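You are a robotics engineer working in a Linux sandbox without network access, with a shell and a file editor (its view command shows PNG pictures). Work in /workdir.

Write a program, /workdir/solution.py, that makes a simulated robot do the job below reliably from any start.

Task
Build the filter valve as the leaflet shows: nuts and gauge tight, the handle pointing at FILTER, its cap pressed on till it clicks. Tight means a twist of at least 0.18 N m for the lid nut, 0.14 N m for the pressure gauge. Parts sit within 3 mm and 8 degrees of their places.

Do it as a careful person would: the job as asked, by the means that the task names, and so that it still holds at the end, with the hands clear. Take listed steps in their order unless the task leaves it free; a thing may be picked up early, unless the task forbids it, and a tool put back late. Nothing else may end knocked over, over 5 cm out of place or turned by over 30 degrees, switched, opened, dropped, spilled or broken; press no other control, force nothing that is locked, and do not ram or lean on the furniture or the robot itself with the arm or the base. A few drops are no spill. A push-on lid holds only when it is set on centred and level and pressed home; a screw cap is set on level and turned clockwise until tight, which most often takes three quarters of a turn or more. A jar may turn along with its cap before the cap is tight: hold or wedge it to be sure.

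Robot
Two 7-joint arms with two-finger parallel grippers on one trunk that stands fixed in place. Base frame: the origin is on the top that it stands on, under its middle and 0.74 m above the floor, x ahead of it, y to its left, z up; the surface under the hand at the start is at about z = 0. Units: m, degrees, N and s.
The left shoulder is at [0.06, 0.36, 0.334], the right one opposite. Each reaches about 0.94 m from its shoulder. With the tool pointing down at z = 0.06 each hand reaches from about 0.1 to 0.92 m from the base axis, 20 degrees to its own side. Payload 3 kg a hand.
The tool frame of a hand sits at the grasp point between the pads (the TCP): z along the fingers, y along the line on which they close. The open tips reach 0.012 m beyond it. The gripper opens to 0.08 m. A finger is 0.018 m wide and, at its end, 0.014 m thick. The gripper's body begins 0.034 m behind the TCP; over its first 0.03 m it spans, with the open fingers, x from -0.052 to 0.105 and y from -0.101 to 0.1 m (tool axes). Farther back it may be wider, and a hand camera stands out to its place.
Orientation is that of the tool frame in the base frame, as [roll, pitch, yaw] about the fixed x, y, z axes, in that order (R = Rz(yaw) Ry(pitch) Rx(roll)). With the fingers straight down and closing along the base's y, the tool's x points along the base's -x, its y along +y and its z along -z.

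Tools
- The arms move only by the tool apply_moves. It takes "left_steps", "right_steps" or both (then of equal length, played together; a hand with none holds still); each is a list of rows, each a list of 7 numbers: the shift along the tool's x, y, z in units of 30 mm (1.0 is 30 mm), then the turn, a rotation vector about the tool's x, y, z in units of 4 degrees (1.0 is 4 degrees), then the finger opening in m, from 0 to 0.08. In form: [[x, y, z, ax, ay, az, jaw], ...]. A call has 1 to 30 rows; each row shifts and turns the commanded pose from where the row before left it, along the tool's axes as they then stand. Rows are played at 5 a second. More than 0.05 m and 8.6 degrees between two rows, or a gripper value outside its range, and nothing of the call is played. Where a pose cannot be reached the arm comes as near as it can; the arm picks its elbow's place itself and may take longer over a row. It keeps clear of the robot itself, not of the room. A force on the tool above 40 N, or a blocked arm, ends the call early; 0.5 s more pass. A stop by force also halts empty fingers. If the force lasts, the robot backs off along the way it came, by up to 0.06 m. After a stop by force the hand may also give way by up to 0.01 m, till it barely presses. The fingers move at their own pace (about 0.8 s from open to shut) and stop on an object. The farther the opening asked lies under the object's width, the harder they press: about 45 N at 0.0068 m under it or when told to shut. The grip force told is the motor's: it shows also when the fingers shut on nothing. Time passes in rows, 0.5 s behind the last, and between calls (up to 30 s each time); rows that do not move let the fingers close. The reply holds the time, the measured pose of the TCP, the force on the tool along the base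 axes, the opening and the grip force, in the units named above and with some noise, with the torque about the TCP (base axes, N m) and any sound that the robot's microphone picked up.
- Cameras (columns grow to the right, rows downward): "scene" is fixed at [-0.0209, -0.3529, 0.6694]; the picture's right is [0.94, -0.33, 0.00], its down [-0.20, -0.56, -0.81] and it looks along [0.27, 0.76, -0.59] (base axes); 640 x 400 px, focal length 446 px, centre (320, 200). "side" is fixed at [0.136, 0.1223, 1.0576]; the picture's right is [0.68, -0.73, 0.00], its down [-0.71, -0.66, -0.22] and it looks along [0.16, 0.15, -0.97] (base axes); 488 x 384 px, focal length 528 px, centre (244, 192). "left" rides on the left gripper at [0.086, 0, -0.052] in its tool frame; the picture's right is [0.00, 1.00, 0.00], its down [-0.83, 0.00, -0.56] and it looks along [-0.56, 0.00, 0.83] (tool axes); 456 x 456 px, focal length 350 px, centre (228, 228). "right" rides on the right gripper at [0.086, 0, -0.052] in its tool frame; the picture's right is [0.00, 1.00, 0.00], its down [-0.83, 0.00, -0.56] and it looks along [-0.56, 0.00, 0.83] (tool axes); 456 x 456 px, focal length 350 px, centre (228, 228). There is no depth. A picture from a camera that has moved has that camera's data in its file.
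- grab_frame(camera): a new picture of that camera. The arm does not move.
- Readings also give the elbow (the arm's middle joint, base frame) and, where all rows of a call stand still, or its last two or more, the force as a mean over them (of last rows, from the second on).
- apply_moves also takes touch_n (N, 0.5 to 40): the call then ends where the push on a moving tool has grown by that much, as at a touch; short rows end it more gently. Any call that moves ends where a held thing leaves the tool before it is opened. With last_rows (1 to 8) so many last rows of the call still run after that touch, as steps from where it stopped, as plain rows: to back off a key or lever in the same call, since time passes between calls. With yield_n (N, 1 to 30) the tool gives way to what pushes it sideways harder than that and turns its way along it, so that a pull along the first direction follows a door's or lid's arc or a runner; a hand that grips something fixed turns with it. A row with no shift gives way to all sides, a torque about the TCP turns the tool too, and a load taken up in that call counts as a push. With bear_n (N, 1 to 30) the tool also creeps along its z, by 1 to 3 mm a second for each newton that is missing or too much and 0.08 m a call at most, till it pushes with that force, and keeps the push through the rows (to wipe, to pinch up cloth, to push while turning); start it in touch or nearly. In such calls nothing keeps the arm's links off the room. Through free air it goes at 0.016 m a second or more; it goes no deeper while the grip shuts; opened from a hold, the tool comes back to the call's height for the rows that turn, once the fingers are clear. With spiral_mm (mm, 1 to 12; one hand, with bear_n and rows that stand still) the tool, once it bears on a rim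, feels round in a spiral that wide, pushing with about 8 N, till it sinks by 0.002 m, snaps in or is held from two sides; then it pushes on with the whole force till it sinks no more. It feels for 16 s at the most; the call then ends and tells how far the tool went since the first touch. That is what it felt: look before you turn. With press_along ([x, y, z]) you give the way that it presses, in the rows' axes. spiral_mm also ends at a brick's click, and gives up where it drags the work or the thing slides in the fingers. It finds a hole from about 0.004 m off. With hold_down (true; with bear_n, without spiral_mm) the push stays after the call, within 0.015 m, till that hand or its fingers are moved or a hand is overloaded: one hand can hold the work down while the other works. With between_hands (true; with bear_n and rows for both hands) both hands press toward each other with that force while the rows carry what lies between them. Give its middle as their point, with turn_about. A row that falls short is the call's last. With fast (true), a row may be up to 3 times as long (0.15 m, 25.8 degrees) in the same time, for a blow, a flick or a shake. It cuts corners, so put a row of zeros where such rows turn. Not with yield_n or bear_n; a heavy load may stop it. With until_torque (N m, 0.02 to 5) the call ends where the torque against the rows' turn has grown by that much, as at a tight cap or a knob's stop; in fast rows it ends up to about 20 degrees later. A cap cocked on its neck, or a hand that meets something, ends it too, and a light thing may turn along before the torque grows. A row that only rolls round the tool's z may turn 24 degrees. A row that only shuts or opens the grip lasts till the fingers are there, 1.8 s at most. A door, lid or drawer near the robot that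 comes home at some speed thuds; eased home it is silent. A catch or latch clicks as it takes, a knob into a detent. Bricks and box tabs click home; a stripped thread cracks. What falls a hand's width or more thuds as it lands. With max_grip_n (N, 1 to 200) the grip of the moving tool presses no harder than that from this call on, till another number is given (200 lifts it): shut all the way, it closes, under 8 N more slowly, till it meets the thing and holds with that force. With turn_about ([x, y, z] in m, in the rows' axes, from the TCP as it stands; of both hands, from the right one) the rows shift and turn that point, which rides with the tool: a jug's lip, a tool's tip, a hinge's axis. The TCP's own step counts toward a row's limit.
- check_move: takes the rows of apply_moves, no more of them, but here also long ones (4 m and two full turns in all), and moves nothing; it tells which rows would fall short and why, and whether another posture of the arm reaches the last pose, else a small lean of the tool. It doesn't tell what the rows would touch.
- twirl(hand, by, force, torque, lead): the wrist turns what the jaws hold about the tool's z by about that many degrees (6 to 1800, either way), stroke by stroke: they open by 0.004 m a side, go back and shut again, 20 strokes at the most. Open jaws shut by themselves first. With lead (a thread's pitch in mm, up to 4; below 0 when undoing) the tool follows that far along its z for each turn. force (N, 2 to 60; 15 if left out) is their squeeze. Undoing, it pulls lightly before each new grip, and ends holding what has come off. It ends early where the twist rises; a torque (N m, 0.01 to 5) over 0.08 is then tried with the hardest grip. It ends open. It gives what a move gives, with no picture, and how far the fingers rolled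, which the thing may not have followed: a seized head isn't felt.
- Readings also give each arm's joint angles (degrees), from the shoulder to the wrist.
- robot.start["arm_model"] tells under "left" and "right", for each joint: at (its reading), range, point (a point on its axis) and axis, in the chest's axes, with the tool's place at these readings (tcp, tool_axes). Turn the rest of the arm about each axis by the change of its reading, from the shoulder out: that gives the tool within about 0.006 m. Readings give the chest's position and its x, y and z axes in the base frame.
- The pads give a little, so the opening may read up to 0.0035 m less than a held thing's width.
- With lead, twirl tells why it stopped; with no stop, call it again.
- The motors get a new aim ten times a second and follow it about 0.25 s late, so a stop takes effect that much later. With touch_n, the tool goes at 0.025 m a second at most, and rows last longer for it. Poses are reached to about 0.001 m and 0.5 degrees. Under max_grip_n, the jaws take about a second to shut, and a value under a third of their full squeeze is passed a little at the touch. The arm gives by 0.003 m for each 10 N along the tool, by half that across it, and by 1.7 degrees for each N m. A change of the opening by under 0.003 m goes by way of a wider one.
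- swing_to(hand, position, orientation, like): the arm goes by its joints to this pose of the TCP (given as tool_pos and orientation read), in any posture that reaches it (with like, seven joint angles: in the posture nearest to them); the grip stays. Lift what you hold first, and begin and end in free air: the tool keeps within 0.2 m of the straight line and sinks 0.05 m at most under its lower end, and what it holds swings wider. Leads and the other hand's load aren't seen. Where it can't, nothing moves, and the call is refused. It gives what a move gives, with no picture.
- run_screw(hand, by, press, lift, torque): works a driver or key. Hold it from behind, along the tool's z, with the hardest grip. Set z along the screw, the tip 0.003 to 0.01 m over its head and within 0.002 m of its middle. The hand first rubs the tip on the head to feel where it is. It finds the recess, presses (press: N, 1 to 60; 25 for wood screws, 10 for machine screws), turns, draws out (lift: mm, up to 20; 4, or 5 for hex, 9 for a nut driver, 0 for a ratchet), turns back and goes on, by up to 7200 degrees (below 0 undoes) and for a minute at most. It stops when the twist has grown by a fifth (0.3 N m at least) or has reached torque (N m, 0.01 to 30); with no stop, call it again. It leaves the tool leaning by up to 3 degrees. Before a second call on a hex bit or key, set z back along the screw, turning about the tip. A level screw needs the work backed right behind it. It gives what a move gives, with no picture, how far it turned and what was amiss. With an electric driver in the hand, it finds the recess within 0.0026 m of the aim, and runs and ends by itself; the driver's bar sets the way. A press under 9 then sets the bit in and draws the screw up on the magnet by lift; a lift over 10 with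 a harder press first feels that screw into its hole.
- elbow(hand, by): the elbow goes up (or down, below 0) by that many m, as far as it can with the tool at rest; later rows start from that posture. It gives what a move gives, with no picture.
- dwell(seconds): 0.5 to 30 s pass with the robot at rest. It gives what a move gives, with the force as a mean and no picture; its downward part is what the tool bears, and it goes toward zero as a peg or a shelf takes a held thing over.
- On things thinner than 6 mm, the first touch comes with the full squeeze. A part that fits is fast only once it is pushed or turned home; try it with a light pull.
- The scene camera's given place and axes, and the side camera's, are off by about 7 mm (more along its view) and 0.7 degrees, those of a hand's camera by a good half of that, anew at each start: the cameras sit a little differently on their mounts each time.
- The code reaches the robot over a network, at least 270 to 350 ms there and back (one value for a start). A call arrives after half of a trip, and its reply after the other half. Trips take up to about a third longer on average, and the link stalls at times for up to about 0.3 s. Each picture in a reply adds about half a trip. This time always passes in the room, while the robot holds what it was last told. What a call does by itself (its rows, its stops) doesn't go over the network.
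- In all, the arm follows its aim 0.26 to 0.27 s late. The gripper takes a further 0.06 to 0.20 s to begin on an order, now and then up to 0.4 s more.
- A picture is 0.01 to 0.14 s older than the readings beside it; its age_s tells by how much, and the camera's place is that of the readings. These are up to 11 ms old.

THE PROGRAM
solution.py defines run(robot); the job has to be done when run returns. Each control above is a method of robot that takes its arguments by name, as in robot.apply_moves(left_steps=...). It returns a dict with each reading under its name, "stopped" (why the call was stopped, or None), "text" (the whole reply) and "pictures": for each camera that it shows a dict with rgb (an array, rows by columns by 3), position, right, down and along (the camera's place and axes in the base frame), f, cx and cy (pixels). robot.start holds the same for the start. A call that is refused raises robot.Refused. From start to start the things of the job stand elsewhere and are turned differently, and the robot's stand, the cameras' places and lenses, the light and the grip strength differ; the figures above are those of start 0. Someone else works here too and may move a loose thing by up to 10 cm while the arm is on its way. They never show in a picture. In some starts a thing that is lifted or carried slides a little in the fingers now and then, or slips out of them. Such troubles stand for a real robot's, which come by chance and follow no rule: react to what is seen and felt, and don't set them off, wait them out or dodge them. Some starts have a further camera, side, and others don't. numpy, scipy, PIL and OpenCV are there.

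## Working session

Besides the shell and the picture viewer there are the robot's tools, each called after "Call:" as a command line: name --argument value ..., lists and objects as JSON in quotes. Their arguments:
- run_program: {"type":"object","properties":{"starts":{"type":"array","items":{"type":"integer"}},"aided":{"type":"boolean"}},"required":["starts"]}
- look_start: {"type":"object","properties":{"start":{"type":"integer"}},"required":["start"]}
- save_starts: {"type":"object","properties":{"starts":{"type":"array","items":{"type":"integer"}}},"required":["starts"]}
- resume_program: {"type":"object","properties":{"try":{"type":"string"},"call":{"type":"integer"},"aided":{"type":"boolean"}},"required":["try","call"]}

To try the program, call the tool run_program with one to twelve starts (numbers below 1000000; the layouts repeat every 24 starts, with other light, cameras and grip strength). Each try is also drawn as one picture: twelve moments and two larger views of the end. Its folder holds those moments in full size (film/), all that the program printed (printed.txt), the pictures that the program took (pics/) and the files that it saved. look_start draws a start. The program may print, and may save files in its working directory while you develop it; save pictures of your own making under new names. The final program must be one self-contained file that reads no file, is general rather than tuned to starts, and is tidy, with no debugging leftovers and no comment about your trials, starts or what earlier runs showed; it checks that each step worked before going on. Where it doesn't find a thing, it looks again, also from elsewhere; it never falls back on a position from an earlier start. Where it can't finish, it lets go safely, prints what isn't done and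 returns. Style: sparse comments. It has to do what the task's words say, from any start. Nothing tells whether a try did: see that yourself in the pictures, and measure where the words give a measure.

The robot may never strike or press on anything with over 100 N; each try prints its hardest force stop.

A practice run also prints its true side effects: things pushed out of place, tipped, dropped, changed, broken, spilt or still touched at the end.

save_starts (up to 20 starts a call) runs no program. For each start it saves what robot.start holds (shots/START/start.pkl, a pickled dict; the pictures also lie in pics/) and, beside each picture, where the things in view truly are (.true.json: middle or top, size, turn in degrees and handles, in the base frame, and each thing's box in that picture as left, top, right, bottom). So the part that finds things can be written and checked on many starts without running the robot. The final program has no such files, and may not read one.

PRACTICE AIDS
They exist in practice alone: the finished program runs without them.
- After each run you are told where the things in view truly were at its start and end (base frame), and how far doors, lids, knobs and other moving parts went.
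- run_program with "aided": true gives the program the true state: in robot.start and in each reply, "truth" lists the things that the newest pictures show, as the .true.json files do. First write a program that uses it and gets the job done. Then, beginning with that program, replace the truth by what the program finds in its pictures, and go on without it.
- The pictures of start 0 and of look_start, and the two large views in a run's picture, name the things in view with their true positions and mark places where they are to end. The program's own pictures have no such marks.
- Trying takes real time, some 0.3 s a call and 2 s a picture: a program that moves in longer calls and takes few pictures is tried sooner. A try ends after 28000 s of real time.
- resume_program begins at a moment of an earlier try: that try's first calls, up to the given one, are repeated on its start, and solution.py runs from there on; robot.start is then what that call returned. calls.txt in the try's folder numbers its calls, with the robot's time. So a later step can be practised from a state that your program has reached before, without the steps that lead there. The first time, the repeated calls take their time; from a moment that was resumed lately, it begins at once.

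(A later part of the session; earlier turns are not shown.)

Call:
run_program --starts '[121,125,129,130,134,135,136,137,138,139]' --aided false

```text
start 121: the program ran to its end; ended at 1788 s after 840 calls; force stops 0; side effects: none; picture: runs/034_start121/film.png
truly, at the start (base frame, m): filter valve body middle [0.308, 0.571, 0.041], turned -89.0 degrees; spider gasket middle [0.208, 0.39, 0.009], turned -70.0 degrees; valve rotor middle [0.151, 0.222, 0.05], turned 158.0 degrees; spring seat middle [0.253, 0.714, 0.004], turned -30.0 degrees; spring seat middle [0.065, 0.475, 0.004], turned 63.0 degrees; valve spring middle [0.32, 0.262, 0.01], turned -100.0 degrees; valve lid middle [0.346, 0.15, 0.028], turned -93.0 degrees; thrust collar middle [0.106, 0.596, 0.004], turned -129.0 degrees; valve handle middle [0.459, 0.357, 0.009], turned 1.0 degrees; lid nut middle [0.469, 0.499, 0.008], turned -29.0 degrees; lid nut middle [0.307, 0.393, 0.008], turned -96.0 degrees; lid nut middle [0.385, 0.391, 0.008], turned 165.0 degrees; lid nut middle [0.451, 0.449, 0.008], turned -82.0 degrees; stem cap middle [0.238, 0.776, 0.006], turned 81.0 degrees; pressure gauge middle [0.426, 0.771, 0.015], turned -137.0 degrees; carton of backwash hose middle [0.605, -0.05, 0.04], turned -92.0 degrees
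truly, at the end (base frame, m): filter valve body middle [0.317, 0.064, 0.041], turned 150.0 degrees; spider gasket middle [0.312, 0.055, 0.053], turned -138.0 degrees; valve rotor middle [0.312, 0.056, 0.099], turned -30.0 degrees; spring seat middle [0.312, 0.056, 0.077], turned -73.0 degrees; spring seat middle [0.312, 0.056, 0.104], turned 11.0 degrees; valve spring middle [0.311, 0.056, 0.09], turned 74.0 degrees; valve lid middle [0.31, 0.052, 0.088], turned 150.0 degrees; thrust collar middle [0.313, 0.055, 0.12], turned -129.0 degrees; valve handle middle [0.299, 0.032, 0.133], turned 150.0 degrees; lid nut middle [0.282, 0.12, 0.082], turned 147.0 degrees; lid nut middle [0.384, 0.062, 0.082], turned 42.0 degrees; lid nut middle [0.325, -0.016, 0.082], turned 167.0 degrees; lid nut middle [0.245, 0.03, 0.082], turned -10.0 degrees; stem cap middle [0.312, 0.056, 0.149], turned -49.0 degrees; pressure gauge middle [0.363, 0.144, 0.077], turned 123.0 degrees; filter valve leaflet middle [0.611, 0.375, 0.133], turned -91.0 degrees
Trying again, because the nut has been moved.
Nut 4 is tight at 0.28 N m.
Nut 3 is tight at 0.39 N m.
Nut 2 is tight at 0.26 N m.
Nut 1 is tight at 0.32 N m.
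Gauge is tight at 0.21 N m.
The cap has clicked.
The filter valve is built.

start 125: the program ran to its end; ended at 1742 s after 859 calls; force stops 0; side effects: none; picture: runs/034_start125/film.png
truly, at the start (base frame, m): filter valve body middle [0.367, 0.596, 0.041], turned -89.0 degrees; spider gasket middle [0.282, 0.383, 0.009], turned -91.0 degrees; valve rotor middle [0.243, 0.145, 0.05], turned 169.0 degrees; spring seat middle [0.115, 0.697, 0.004], turned -6.0 degrees; spring seat middle [0.148, 0.587, 0.004], turned 87.0 degrees; valve spring middle [0.187, 0.359, 0.01], turned -69.0 degrees; valve lid middle [0.453, 0.216, 0.028], turned -90.0 degrees; thrust collar middle [0.203, 0.28, 0.004], turned -63.0 degrees; valve handle middle [0.491, 0.41, 0.009], turned -170.0 degrees; lid nut middle [0.416, 0.467, 0.008], turned -94.0 degrees; lid nut middle [0.329, 0.297, 0.008], turned 16.0 degrees; lid nut middle [0.376, 0.416, 0.008], turned -126.0 degrees; lid nut middle [0.404, 0.36, 0.008], turned -111.0 degrees; stem cap middle [0.229, 0.584, 0.006], turned -90.0 degrees; pressure gauge middle [0.525, 0.656, 0.015], turned 7.0 degrees; carton of backwash hose middle [0.655, -0.05, 0.04], turned -92.0 degrees
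truly, at the end (base frame, m): filter valve body middle [0.384, 0.142, 0.041], turned 134.0 degrees; spider gasket middle [0.377, 0.135, 0.053], turned -10.0 degrees; valve rotor middle [0.377, 0.135, 0.099], turned -45.0 degrees; spring seat middle [0.376, 0.135, 0.104], turned 89.0 degrees; valve lid middle [0.374, 0.132, 0.088], turned 134.0 degrees; thrust collar middle [0.377, 0.135, 0.12], turned 59.0 degrees; valve handle middle [0.357, 0.117, 0.133], turned 134.0 degrees; lid nut middle [0.365, 0.206, 0.082], turned 101.0 degrees; lid nut middle [0.305, 0.13, 0.082], turned 28.0 degrees; lid nut middle [0.448, 0.122, 0.082], turned -57.0 degrees; lid nut middle [0.37, 0.063, 0.082], turned 85.0 degrees; stem cap middle [0.377, 0.135, 0.149], turned 53.0 degrees; pressure gauge middle [0.45, 0.206, 0.077], turned -82.0 degrees; yellow brush ring middle [0.26, -0.75, 0.009], turned -35.0 degrees; filter valve leaflet middle [0.645, 0.386, 0.133], turned -87.0 degrees; blue brush ring middle [0.36, -0.75, 0.009], turned -46.0 degrees
Trying again, because the rotor did not go into its place.
Trying again, because the rotor did not go into its place.
Nut 4 is tight at 0.33 N m.
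Nut 3 is tight at 0.25 N m.
Nut 2 is tight at 0.32 N m.
Nut 1 is tight at 0.28 N m.
Trying again, because the gauge did not go into its place.
Gauge is tight at 0.25 N m.
Trying again, because the handle cannot be reached.
Trying again, because the cap has been moved.
The cap has clicked.
The filter valve is built.

start 129: the program ran to its end; ended at 1647 s after 778 calls; force stops 0; side effects: none; picture: runs/034_start129/film.png
truly, at the start (base frame, m): filter valve body middle [0.371, 0.27, 0.041], turned -90.0 degrees; spider gasket middle [0.089, 0.151, 0.009], turned 127.0 degrees; valve rotor middle [0.228, -0.112, 0.05], turned 15.0 degrees; spring seat middle [0.324, -0.003, 0.004], turned -70.0 degrees; spring seat middle [0.153, 0.274, 0.004], turned 51.0 degrees; valve spring middle [0.215, 0.164, 0.01], turned -127.0 degrees; valve lid middle [0.455, -0.187, 0.028], turned 67.0 degrees; thrust collar middle [0.131, 0.01, 0.004], turned -90.0 degrees; valve handle middle [0.505, 0.07, 0.009], turned 28.0 degrees; lid nut middle [0.225, 0.237, 0.008], turned 118.0 degrees; lid nut middle [0.341, 0.096, 0.008], turned 48.0 degrees; lid nut middle [0.413, 0.105, 0.008], turned -94.0 degrees; lid nut middle [0.42, 0.057, 0.008], turned -85.0 degrees; stem cap middle [0.197, 0.349, 0.006], turned -172.0 degrees; pressure gauge middle [0.385, 0.421, 0.015], turned -107.0 degrees; filter valve leaflet middle [0.664, 0.1, 0.133], turned -90.0 degrees
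truly, at the end (base frame, m): filter valve body middle [0.355, -0.167, 0.041], turned 108.0 degrees; spider gasket middle [0.346, -0.169, 0.053], turned 108.0 degrees; valve rotor middle [0.346, -0.169, 0.099], turned -73.0 degrees; spring seat middle [0.345, -0.169, 0.077], turned 155.0 degrees; spring seat middle [0.345, -0.169, 0.104], turned 79.0 degrees; valve spring middle [0.346, -0.168, 0.09], turned 17.0 degrees; valve lid middle [0.342, -0.171, 0.088], turned 108.0 degrees; thrust collar middle [0.345, -0.169, 0.12], turned -95.0 degrees; valve handle middle [0.32, -0.178, 0.133], turned 108.0 degrees; lid nut middle [0.403, -0.213, 0.082], turned -35.0 degrees; lid nut middle [0.307, -0.231, 0.082], turned 90.0 degrees; lid nut middle [0.367, -0.101, 0.082], turned 38.0 degrees; lid nut middle [0.279, -0.142, 0.082], turned 42.0 degrees; stem cap middle [0.346, -0.169, 0.149], turned 50.0 degrees; pressure gauge middle [0.443, -0.139, 0.077], turned 87.0 degrees; carton of filter cartridges middle [0.655, 0.51, 0.06], turned -87.0 degrees
Trying again, because the gasket did not go into its place.
Nut 4 is tight at 0.28 N m.
Nut 3 is tight at 0.27 N m.
Nut 2 is tight at 0.25 N m.
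Nut 1 is tight at 0.35 N m.
Gauge is tight at 0.22 N m.
Trying again, because the handle cannot be reached.
The cap has clicked.
The filter valve is built.

start 130: the program ran to its end; ended at 1622 s after 790 calls; force stops 0; side effects: none; picture: runs/034_start130/film.png
truly, at the start (base frame, m): filter valve body middle [0.371, 0.57, 0.041], turned -90.0 degrees; spider gasket middle [0.276, 0.384, 0.009], turned -68.0 degrees; valve rotor middle [0.271, 0.215, 0.05], turned 100.0 degrees; spring seat middle [0.362, 0.728, 0.004], turned -7.0 degrees; spring seat middle [0.276, 0.761, 0.004], turned 151.0 degrees; valve spring middle [0.037, 0.476, 0.01], turned -114.0 degrees; valve lid middle [0.447, 0.197, 0.028], turned 31.0 degrees; thrust collar middle [0.124, 0.526, 0.004], turned -14.0 degrees; valve handle middle [0.505, 0.413, 0.009], turned -179.0 degrees; lid nut middle [0.458, 0.447, 0.008], turned 179.0 degrees; lid nut middle [0.373, 0.41, 0.008], turned -92.0 degrees; lid nut middle [0.447, 0.396, 0.008], turned -80.0 degrees; lid nut middle [0.407, 0.338, 0.008], turned -162.0 degrees; stem cap middle [0.174, 0.709, 0.006], turned 76.0 degrees; pressure gauge middle [0.52, 0.65, 0.015], turned -91.0 degrees; carton of backwash hose middle [0.655, -0.05, 0.04], turned -92.0 degrees
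truly, at the end (base frame, m): filter valve body middle [0.384, 0.141, 0.041], turned 135.0 degrees; spider gasket middle [0.377, 0.134, 0.053], turned 63.0 degrees; valve rotor middle [0.376, 0.134, 0.099], turned -45.0 degrees; spring seat middle [0.376, 0.134, 0.077], turned -91.0 degrees; spring seat middle [0.376, 0.134, 0.104], turned 16.0 degrees; valve spring middle [0.376, 0.135, 0.09], turned 86.0 degrees; valve lid middle [0.374, 0.131, 0.088], turned 135.0 degrees; thrust collar middle [0.377, 0.134, 0.12], turned 126.0 degrees; valve handle middle [0.357, 0.115, 0.133], turned 135.0 degrees; lid nut middle [0.364, 0.205, 0.082], turned 4.0 degrees; lid nut middle [0.448, 0.122, 0.082], turned -9.0 degrees; lid nut middle [0.371, 0.063, 0.082], turned 150.0 degrees; lid nut middle [0.305, 0.128, 0.082], turned -8.0 degrees; stem cap middle [0.376, 0.134, 0.149], turned -63.0 degrees; pressure gauge middle [0.449, 0.207, 0.077], turned 162.0 degrees; yellow brush ring middle [0.26, -0.75, 0.009], turned -35.0 degrees
Trying again, because the fingers did not close on the gasket as they should.
Nut 4 is tight at 0.34 N m.
Nut 3 is tight at 0.26 N m.
Nut 2 is tight at 0.27 N m.
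Nut 1 is tight at 0.34 N m.
Gauge is tight at 0.24 N m.
Trying again, because the handle cannot be reached.
The cap has clicked.
The filter valve is built.

start 134: the program ran to its end; ended at 1592 s after 794 calls; force stops 0; side effects: none; picture: runs/034_start134/film.png
truly, at the start (base frame, m): filter valve body middle [0.371, 0.62, 0.041], turned -90.0 degrees; spider gasket middle [0.282, 0.43, 0.009], turned -174.0 degrees; valve rotor middle [0.255, 0.183, 0.05], turned 174.0 degrees; spring seat middle [0.522, 0.638, 0.004], turned 91.0 degrees; spring seat middle [0.26, 0.785, 0.004], turned 72.0 degrees; valve spring middle [0.335, 0.288, 0.01], turned -97.0 degrees; valve lid middle [0.459, 0.255, 0.028], turned -90.0 degrees; thrust collar middle [0.21, 0.532, 0.004], turned 80.0 degrees; valve handle middle [0.519, 0.475, 0.009], turned 168.0 degrees; lid nut middle [0.372, 0.44, 0.008], turned -92.0 degrees; lid nut middle [0.498, 0.367, 0.008], turned -63.0 degrees; lid nut middle [0.373, 0.491, 0.008], turned -103.0 degrees; lid nut middle [0.423, 0.435, 0.008], turned -94.0 degrees; stem cap middle [0.172, 0.708, 0.006], turned -95.0 degrees; pressure gauge middle [0.382, 0.821, 0.015], turned 6.0 degrees; carton of backwash hose middle [0.655, 0.0, 0.04], turned -92.0 degrees
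truly, at the end (base frame, m): filter valve body middle [0.368, 0.109, 0.041], turned 133.0 degrees; spider gasket middle [0.361, 0.103, 0.053], turned -84.0 degrees; valve rotor middle [0.361, 0.102, 0.099], turned 133.0 degrees; spring seat middle [0.361, 0.102, 0.104], turned -23.0 degrees; spring seat middle [0.361, 0.102, 0.077], turned -56.0 degrees; valve spring middle [0.36, 0.102, 0.09], turned 22.0 degrees; valve lid middle [0.358, 0.1, 0.088], turned 133.0 degrees; thrust collar middle [0.361, 0.103, 0.12], turned 110.0 degrees; valve handle middle [0.341, 0.084, 0.133], turned 133.0 degrees; lid nut middle [0.352, 0.174, 0.082], turned 97.0 degrees; lid nut middle [0.352, 0.031, 0.082], turned 86.0 degrees; lid nut middle [0.29, 0.099, 0.082], turned -10.0 degrees; lid nut middle [0.432, 0.087, 0.082], turned 69.0 degrees; stem cap middle [0.361, 0.102, 0.149], turned 135.0 degrees; pressure gauge middle [0.436, 0.172, 0.077], turned -82.0 degrees; filter valve leaflet middle [0.664, 0.45, 0.133], turned -90.0 degrees
Trying again, because the rotor has been moved.
Trying again, because the rotor has been turned.
Nut 4 is tight at 0.29 N m.
Nut 3 is tight at 0.40 N m.
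Nut 2 is tight at 0.31 N m.
Nut 1 is tight at 0.29 N m.
Gauge is tight at 0.25 N m.
The cap has clicked.
The filter valve is built.

start 135: the program ran to its end; ended at 1629 s after 775 calls; force stops 0; side effects: none; picture: runs/034_start135/film.png
truly, at the start (base frame, m): filter valve body middle [0.282, 0.623, 0.041], turned -91.0 degrees; spider gasket middle [0.225, 0.431, 0.009], turned -82.0 degrees; valve rotor middle [0.205, 0.191, 0.05], turned 166.0 degrees; spring seat middle [0.117, 0.693, 0.004], turned -34.0 degrees; spring seat middle [0.363, 0.783, 0.004], turned 28.0 degrees; valve spring middle [0.031, 0.469, 0.01], turned 91.0 degrees; valve lid middle [0.395, 0.172, 0.028], turned -85.0 degrees; thrust collar middle [0.089, 0.566, 0.004], turned -164.0 degrees; valve handle middle [0.455, 0.435, 0.009], turned 159.0 degrees; lid nut middle [0.326, 0.448, 0.008], turned -114.0 degrees; lid nut middle [0.343, 0.393, 0.008], turned -94.0 degrees; lid nut middle [0.467, 0.534, 0.008], turned -101.0 degrees; lid nut middle [0.388, 0.45, 0.008], turned -100.0 degrees; stem cap middle [0.092, 0.637, 0.006], turned 29.0 degrees; pressure gauge middle [0.446, 0.77, 0.015], turned 56.0 degrees; carton of backwash hose middle [0.605, 0.0, 0.04], turned -92.0 degrees
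truly, at the end (base frame, m): filter valve body middle [0.319, 0.062, 0.041], turned 150.0 degrees; spider gasket middle [0.314, 0.054, 0.053], turned 77.0 degrees; valve rotor middle [0.314, 0.055, 0.099], turned -30.0 degrees; spring seat middle [0.314, 0.054, 0.104], turned -151.0 degrees; spring seat middle [0.314, 0.054, 0.077], turned -91.0 degrees; valve spring middle [0.315, 0.054, 0.09], turned -39.0 degrees; valve lid middle [0.311, 0.051, 0.088], turned 150.0 degrees; thrust collar middle [0.314, 0.055, 0.12], turned -154.0 degrees; valve handle middle [0.301, 0.031, 0.133], turned 150.0 degrees; lid nut middle [0.284, 0.119, 0.082], turned 122.0 degrees; lid nut middle [0.246, 0.03, 0.082], turned -175.0 degrees; lid nut middle [0.386, 0.06, 0.082], turned 119.0 degrees; lid nut middle [0.326, -0.017, 0.082], turned 49.0 degrees; stem cap middle [0.314, 0.055, 0.149], turned 90.0 degrees; pressure gauge middle [0.365, 0.142, 0.077], turned -10.0 degrees; filter valve leaflet middle [0.605, 0.475, 0.133], turned -90.0 degrees
Nut 4 is tight at 0.33 N m.
Nut 3 is tight at 0.32 N m.
Nut 2 is tight at 0.32 N m.
Nut 1 is tight at 0.43 N m.
Gauge is tight at 0.22 N m.
The cap has clicked.
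The filter valve is built.

start 136: the program ran to its end; ended at 1649 s after 779 calls; force stops 0; side effects: none; picture: runs/034_start136/film.png
truly, at the start (base frame, m): filter valve body middle [0.337, 0.279, 0.041], turned -92.0 degrees; spider gasket middle [0.254, 0.061, 0.009], turned -60.0 degrees; valve rotor middle [0.23, -0.198, 0.05], turned -44.0 degrees; spring seat middle [0.121, 0.003, 0.004], turned -170.0 degrees; spring seat middle [0.296, 0.45, 0.004], turned 6.0 degrees; valve spring middle [0.102, 0.175, 0.01], turned -43.0 degrees; valve lid middle [0.45, -0.159, 0.028], turned 70.0 degrees; thrust collar middle [0.513, -0.016, 0.004], turned 119.0 degrees; valve handle middle [0.5, 0.125, 0.009], turned 179.0 degrees; lid nut middle [0.433, 0.151, 0.008], turned -100.0 degrees; lid nut middle [0.376, 0.103, 0.008], turned -81.0 degrees; lid nut middle [0.433, 0.103, 0.008], turned -114.0 degrees; lid nut middle [0.433, 0.002, 0.008], turned 124.0 degrees; stem cap middle [0.237, 0.425, 0.006], turned 80.0 degrees; pressure gauge middle [0.513, 0.444, 0.015], turned -147.0 degrees; filter valve leaflet middle [0.664, 0.1, 0.133], turned -90.0 degrees
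truly, at the end (base frame, m): filter valve body middle [0.238, -0.08, 0.041], turned 148.0 degrees; spider gasket middle [0.232, -0.089, 0.053], turned 76.0 degrees; valve rotor middle [0.232, -0.089, 0.099], turned -32.0 degrees; spring seat middle [0.232, -0.089, 0.104], turned 146.0 degrees; spring seat middle [0.232, -0.089, 0.077], turned 119.0 degrees; valve spring middle [0.231, -0.088, 0.09], turned -129.0 degrees; valve lid middle [0.23, -0.092, 0.088], turned 148.0 degrees; thrust collar middle [0.233, -0.089, 0.12], turned 129.0 degrees; valve handle middle [0.219, -0.112, 0.133], turned 149.0 degrees; lid nut middle [0.204, -0.022, 0.082], turned 90.0 degrees; lid nut middle [0.304, -0.084, 0.082], turned -111.0 degrees; lid nut middle [0.243, -0.16, 0.082], turned 35.0 degrees; lid nut middle [0.164, -0.111, 0.082], turned -67.0 degrees; stem cap middle [0.232, -0.089, 0.149], turned 101.0 degrees; pressure gauge middle [0.286, -0.002, 0.077], turned 126.0 degrees; carton of filter cartridges middle [0.655, 0.51, 0.06], turned -87.0 degrees
Trying again, because a part slipped out of the fingers.
Nut 4 is tight at 0.30 N m.
Nut 3 is tight at 0.26 N m.
Nut 2 is tight at 0.25 N m.
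Nut 1 is tight at 0.25 N m.
Gauge is tight at 0.23 N m.
Trying again, because the handle cannot be reached.
The cap has clicked.
The filter valve is built.

start 137: the program ran to its end; ended at 1577 s after 777 calls; force stops 0; side effects: none; picture: runs/034_start137/film.png
truly, at the start (base frame, m): filter valve body middle [0.362, 0.592, 0.041], turned -94.0 degrees; spider gasket middle [0.281, 0.372, 0.009], turned -98.0 degrees; valve rotor middle [0.261, 0.098, 0.05], turned 111.0 degrees; spring seat middle [0.15, 0.625, 0.004], turned 32.0 degrees; spring seat middle [0.138, 0.451, 0.004], turned 132.0 degrees; valve spring middle [0.331, 0.221, 0.01], turned -81.0 degrees; valve lid middle [0.483, 0.229, 0.028], turned 86.0 degrees; thrust collar middle [0.179, 0.326, 0.004], turned 73.0 degrees; valve handle middle [0.534, 0.403, 0.009], turned 179.0 degrees; lid nut middle [0.375, 0.43, 0.008], turned -42.0 degrees; lid nut middle [0.375, 0.366, 0.008], turned -90.0 degrees; lid nut middle [0.448, 0.42, 0.008], turned -116.0 degrees; lid nut middle [0.442, 0.358, 0.008], turned 17.0 degrees; stem cap middle [0.217, 0.529, 0.006], turned -53.0 degrees; pressure gauge middle [0.39, 0.751, 0.015], turned 108.0 degrees; carton of backwash hose middle [0.655, -0.05, 0.04], turned -92.0 degrees
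truly, at the end (base frame, m): filter valve body middle [0.383, 0.143, 0.041], turned 136.0 degrees; spider gasket middle [0.376, 0.136, 0.053], turned -152.0 degrees; valve rotor middle [0.376, 0.136, 0.099], turned 136.0 degrees; spring seat middle [0.377, 0.136, 0.077], turned 92.0 degrees; spring seat middle [0.376, 0.136, 0.104], turned 15.0 degrees; valve spring middle [0.376, 0.137, 0.09], turned 42.0 degrees; valve lid middle [0.373, 0.133, 0.088], turned 136.0 degrees; thrust collar middle [0.377, 0.136, 0.12], turned -71.0 degrees; valve handle middle [0.357, 0.116, 0.133], turned 137.0 degrees; lid nut middle [0.363, 0.206, 0.082], turned -150.0 degrees; lid nut middle [0.371, 0.064, 0.082], turned 89.0 degrees; lid nut middle [0.448, 0.125, 0.082], turned -14.0 degrees; lid nut middle [0.305, 0.128, 0.082], turned 167.0 degrees; stem cap middle [0.376, 0.136, 0.149], turned 169.0 degrees; pressure gauge middle [0.447, 0.209, 0.077], turned 38.0 degrees; yellow brush ring middle [0.26, -0.75, 0.009], turned -35.0 degrees
Nut 4 is tight at 0.25 N m.
Nut 3 is tight at 0.33 N m.
Nut 2 is tight at 0.37 N m.
Nut 1 is tight at 0.26 N m.
Gauge is tight at 0.24 N m.
Trying again, because the handle cannot be reached.
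The cap has clicked.
The filter valve is built.

start 138: the program ran to its end; ended at 1766 s after 833 calls; force stops 0; side effects: none; picture: runs/034_start138/film.png
truly, at the start (base frame, m): filter valve body middle [0.371, 0.57, 0.041], turned -90.0 degrees; spider gasket middle [0.192, 0.297, 0.009], turned 6.0 degrees; valve rotor middle [0.236, 0.134, 0.05], turned 9.0 degrees; spring seat middle [0.282, 0.762, 0.004], turned -165.0 degrees; spring seat middle [0.519, 0.673, 0.004], turned 22.0 degrees; valve spring middle [0.254, 0.441, 0.01], turned 72.0 degrees; valve lid middle [0.429, 0.167, 0.028], turned -79.0 degrees; thrust collar middle [0.193, 0.505, 0.004], turned 109.0 degrees; valve handle middle [0.496, 0.352, 0.009], turned 178.0 degrees; lid nut middle [0.314, 0.401, 0.008], turned -59.0 degrees; lid nut middle [0.404, 0.294, 0.008], turned -92.0 degrees; lid nut middle [0.352, 0.353, 0.008], turned -95.0 degrees; lid nut middle [0.4, 0.435, 0.008], turned -87.0 degrees; stem cap middle [0.154, 0.7, 0.006], turned 67.0 degrees; pressure gauge middle [0.374, 0.752, 0.015], turned 145.0 degrees; carton of backwash hose middle [0.655, -0.05, 0.04], turned -92.0 degrees
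truly, at the end (base frame, m): filter valve body middle [0.364, 0.11, 0.041], turned 150.0 degrees; spider gasket middle [0.36, 0.102, 0.053], turned 77.0 degrees; valve rotor middle [0.36, 0.102, 0.099], turned -31.0 degrees; spring seat middle [0.359, 0.102, 0.104], turned 74.0 degrees; spring seat middle [0.359, 0.102, 0.077], turned -87.0 degrees; valve spring middle [0.36, 0.102, 0.09], turned 158.0 degrees; valve lid middle [0.358, 0.099, 0.088], turned 150.0 degrees; thrust collar middle [0.36, 0.102, 0.12], turned 149.0 degrees; valve handle middle [0.346, 0.079, 0.133], turned 149.0 degrees; lid nut middle [0.431, 0.108, 0.082], turned 72.0 degrees; lid nut middle [0.292, 0.078, 0.082], turned 94.0 degrees; lid nut middle [0.372, 0.031, 0.082], turned -74.0 degrees; lid nut middle [0.33, 0.167, 0.082], turned 149.0 degrees; stem cap middle [0.36, 0.102, 0.149], turned -73.0 degrees; pressure gauge middle [0.411, 0.19, 0.077], turned 65.0 degrees; yellow brush ring middle [0.26, -0.75, 0.009], turned -35.0 degrees
Trying again, because the gasket slipped out of the fingers.
Trying again, because the rotor has been moved.
Trying again, because a part slipped out of the fingers.
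Trying again, because the rotor has been turned.
Trying again, because the rotor has been turned.
Trying again, because a part slipped out of the fingers.
Nut 4 is tight at 0.34 N m.
Nut 3 is tight at 0.27 N m.
Nut 2 is tight at 0.25 N m.
Nut 1 is tight at 0.26 N m.
Gauge is tight at 0.23 N m.
The cap has clicked.
The filter valve is built.

start 139: the program ran to its end; ended at 1609 s after 793 calls; force stops 0; side effects: none; picture: runs/034_start139/film.png
truly, at the start (base frame, m): filter valve body middle [0.321, 0.52, 0.041], turned -90.0 degrees; spider gasket middle [0.114, 0.657, 0.009], turned -6.0 degrees; valve rotor middle [0.077, 0.14, 0.05], turned 9.0 degrees; spring seat middle [0.236, 0.689, 0.004], turned -178.0 degrees; spring seat middle [0.312, 0.722, 0.004], turned 85.0 degrees; valve spring middle [0.209, 0.162, 0.01], turned -19.0 degrees; valve lid middle [0.407, 0.151, 0.028], turned -94.0 degrees; thrust collar middle [0.195, 0.238, 0.004], turned -29.0 degrees; valve handle middle [0.467, 0.39, 0.009], turned 172.0 degrees; lid nut middle [0.307, 0.383, 0.008], turned -161.0 degrees; lid nut middle [0.229, 0.315, 0.008], turned -54.0 degrees; lid nut middle [0.371, 0.367, 0.008], turned -45.0 degrees; lid nut middle [0.298, 0.332, 0.008], turned -7.0 degrees; stem cap middle [0.133, 0.453, 0.006], turned 153.0 degrees; pressure gauge middle [0.42, 0.675, 0.015], turned -2.0 degrees; carton of backwash hose middle [0.605, -0.1, 0.04], turned -92.0 degrees
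truly, at the end (base frame, m): filter valve body middle [0.317, 0.063, 0.041], turned 150.0 degrees; valve rotor middle [0.311, 0.056, 0.099], turned -30.0 degrees; spring seat middle [0.311, 0.056, 0.077], turned 114.0 degrees; spring seat middle [0.312, 0.056, 0.104], turned 14.0 degrees; valve spring middle [0.312, 0.055, 0.09], turned 109.0 degrees; valve lid middle [0.31, 0.052, 0.088], turned 150.0 degrees; thrust collar middle [0.312, 0.056, 0.12], turned 135.0 degrees; valve handle middle [0.297, 0.033, 0.133], turned 148.0 degrees; lid nut middle [0.282, 0.121, 0.082], turned 114.0 degrees; lid nut middle [0.244, 0.031, 0.082], turned -175.0 degrees; lid nut middle [0.384, 0.061, 0.082], turned 43.0 degrees; lid nut middle [0.324, -0.016, 0.082], turned 51.0 degrees; stem cap middle [0.311, 0.056, 0.149], turned -24.0 degrees; pressure gauge middle [0.364, 0.143, 0.077], turned -53.0 degrees; roller core middle [0.41, -0.69, 0.094], turned -90.0 degrees; blue brush ring middle [0.31, -0.8, 0.009], turned -46.0 degrees
Trying again, because the rotor has been turned.
Trying again, because the rotor has been turned.
Nut 4 is tight at 0.25 N m.
Nut 3 is tight at 0.34 N m.
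Nut 2 is tight at 0.31 N m.
Nut 1 is tight at 0.26 N m.
Gauge is tight at 0.22 N m.
The cap has clicked.
The filter valve is built.
```

```bash
cd /workdir; cmp solution.py final_a.py && echo same; ls -d runs/034_*; ls runs/034_start125 runs/034_start125/film; ls runs/034_start125/pics | wc -l; for d in runs/034_*; do echo "== $d"; tail -2 $d/printed.txt; done
```

```text
same
runs/034_start121
runs/034_start125
runs/034_start129
runs/034_start130
runs/034_start134
runs/034_start135
runs/034_start136
runs/034_start137
runs/034_start138
runs/034_start139
runs/034_start125:
calls.txt
film
film.png
pics
printed.txt
solution.py

runs/034_start125/film:
00_0s.png
01_47s.png
02_113s.png
03_159s.png
04_254s.png
05_397s.png
06_616s.png
07_810s.png
08_1007s.png
09_1178s.png
10_1453s.png
11_1742s.png
218
== runs/034_start121
The cap has clicked.
The filter valve is built.
== runs/034_start125
The cap has clicked.
The filter valve is built.
== runs/034_start129
The cap has clicked.
The filter valve is built.
== runs/034_start130
The cap has clicked.
The filter valve is built.
== runs/034_start134
The cap has clicked.
The filter valve is built.
== runs/034_start135
The cap has clicked.
The filter valve is built.
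== runs/034_start136
The cap has clicked.
The filter valve is built.
== runs/034_start137
The cap has clicked.
The filter valve is built.
== runs/034_start138
The cap has clicked.
The filter valve is built.
== runs/034_start139
The cap has clicked.
The filter valve is built.
```

View /workdir/runs/034_start125/film.png

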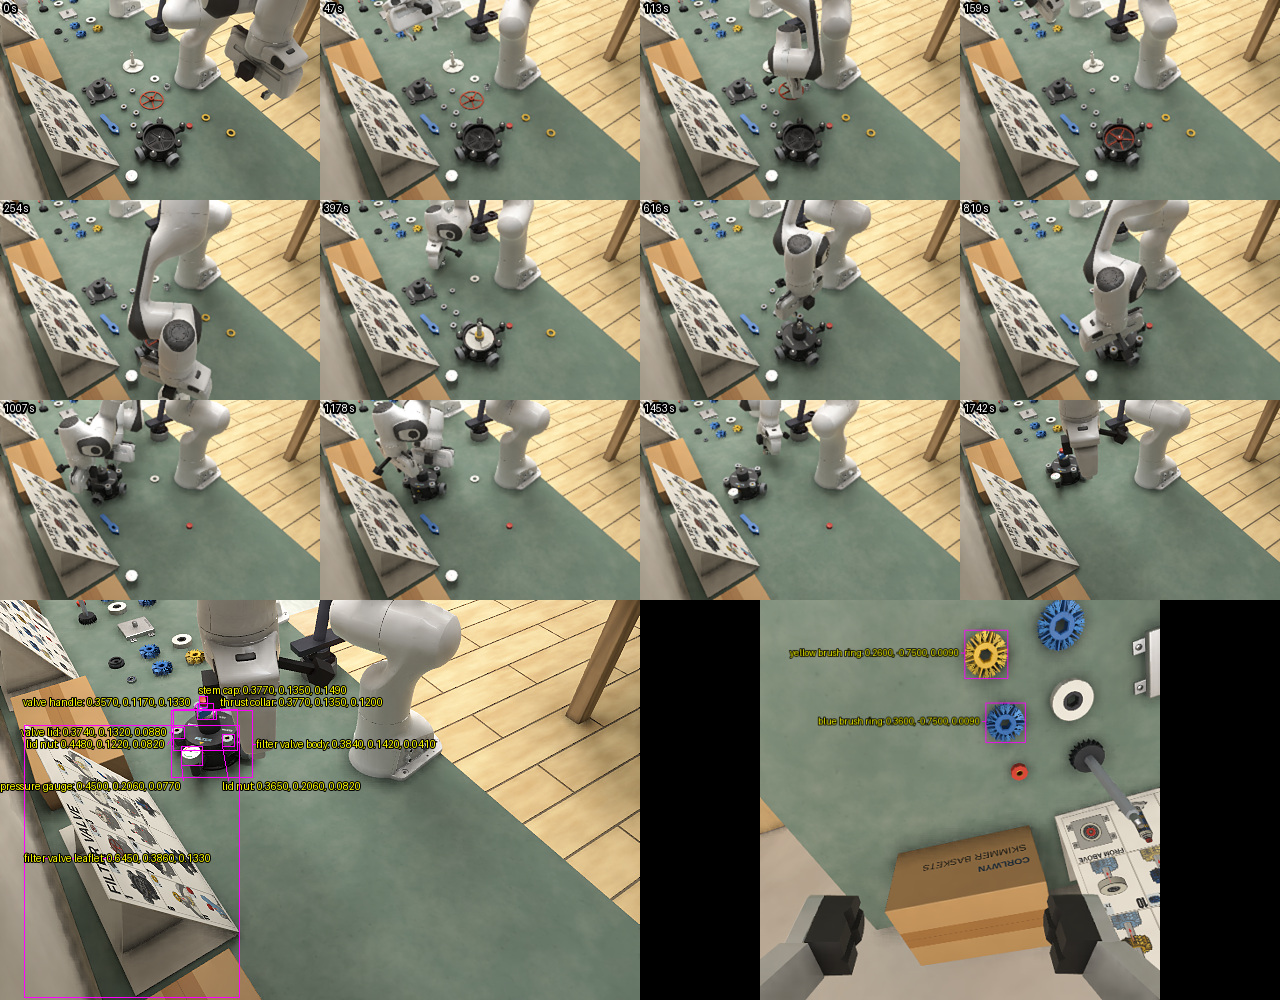

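View /workdir/runs/034_start139/film.png

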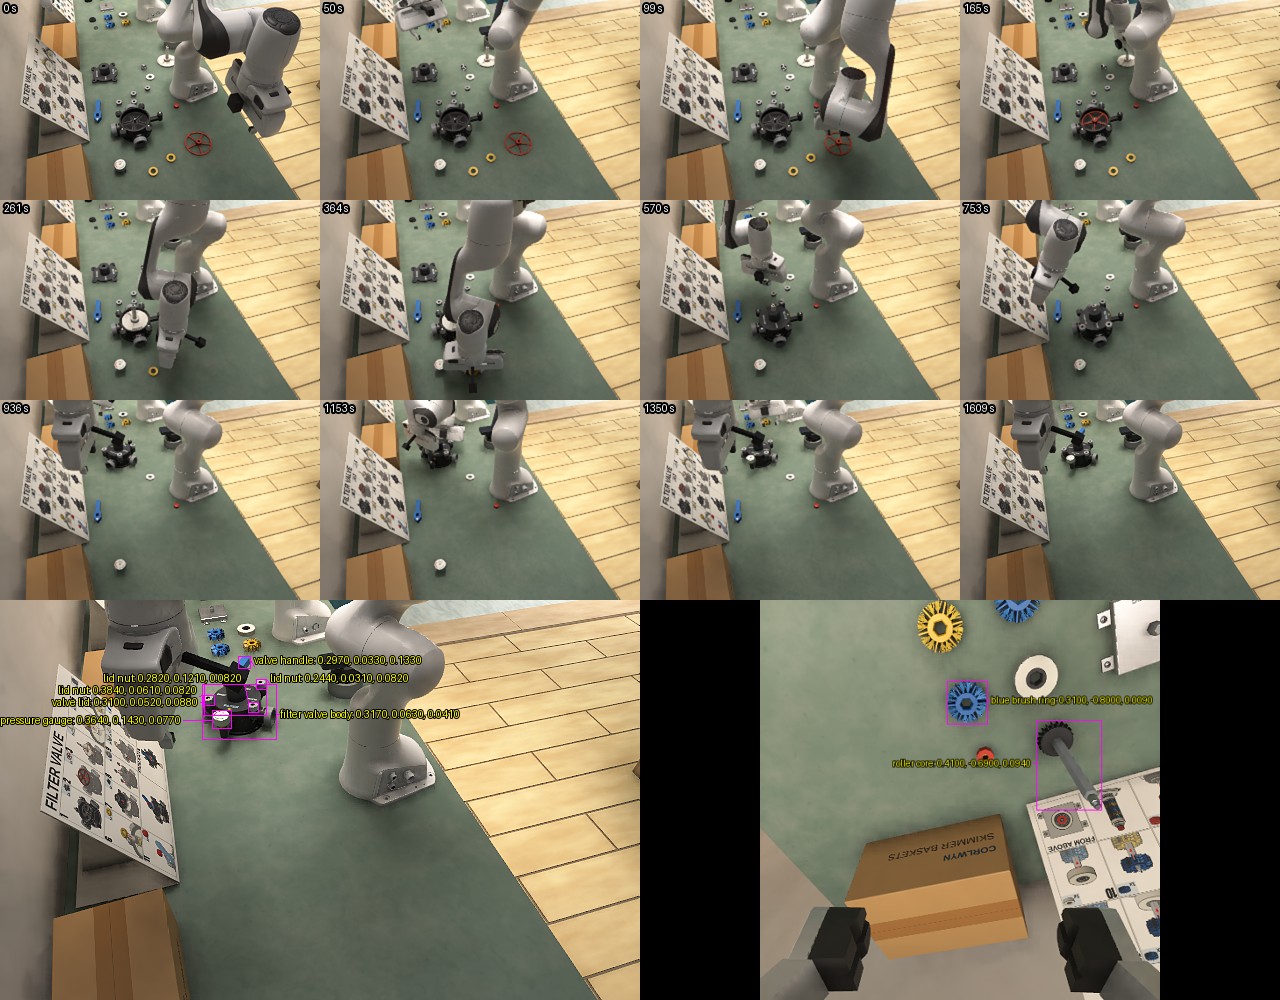

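```bash
cd /workdir; ls runs/034_start125/pics | grep png | head -40 | tr '\n' ' '; cat > mont.py <<'EOF'
import sys,glob,cv2,numpy as np
def mont(files,labels,out,cols,size):
    ims=[]
    for f,l in zip(files,labels):
        im=cv2.resize(cv2.imread(f),(size,size),interpolation=cv2.INTER_AREA if size<456 else cv2.INTER_CUBIC); cv2.putText(im,l,(4,16),0,.55,(0,255,255),2); ims.append(im)
    while len(ims)%cols: ims.append(np.zeros_like(ims[0]))
    cv2.imwrite(out,np.vstack([np.hstack(ims[i:i+cols]) for i in range(0,len(ims),cols)]))
def left(d): return sorted(glob.glob(d+'/pics/*_left.png'))
if __name__=='__main__':
    if sys.argv[1]=='last':
        ds=sorted(glob.glob('runs/'+sys.argv[2]+'_*')); mont([left(d)[-1] for d in ds],[d.split('start')[1] for d in ds],'/tmp/m.png',4,380)
    else:
        fs=left('runs/'+sys.argv[1]); idx=list(range(int(sys.argv[2]),int(sys.argv[3])))
        mont([fs[i] for i in idx],[str(i) for i in idx],sys.argv[4],6,260)
EOF
python mont.py last 034; python mont.py 034_start125 12 42 /tmp/m2.png; python mont.py 034_start139 12 30 /tmp/m3.png
```

```text
000_left.png 000_right.png 000_scene.png 000_side.png 011_left.png 015_left.png 019_left.png 022_left.png 026_left.png 030_left.png 035_left.png 041_left.png 047_left.png 052_left.png 058_left.png 063_left.png 072_left.png 078_left.png 093_left.png 106_left.png 115_left.png 120_left.png 140_left.png 146_left.png 156_left.png 161_left.png 178_left.png 183_left.png 190_left.png 201_left.png 209_left.png 213_left.png 222_left.png 231_left.png 238_left.png 256_left.png 261_left.png 268_left.png 277_left.png 282_left.png 
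```

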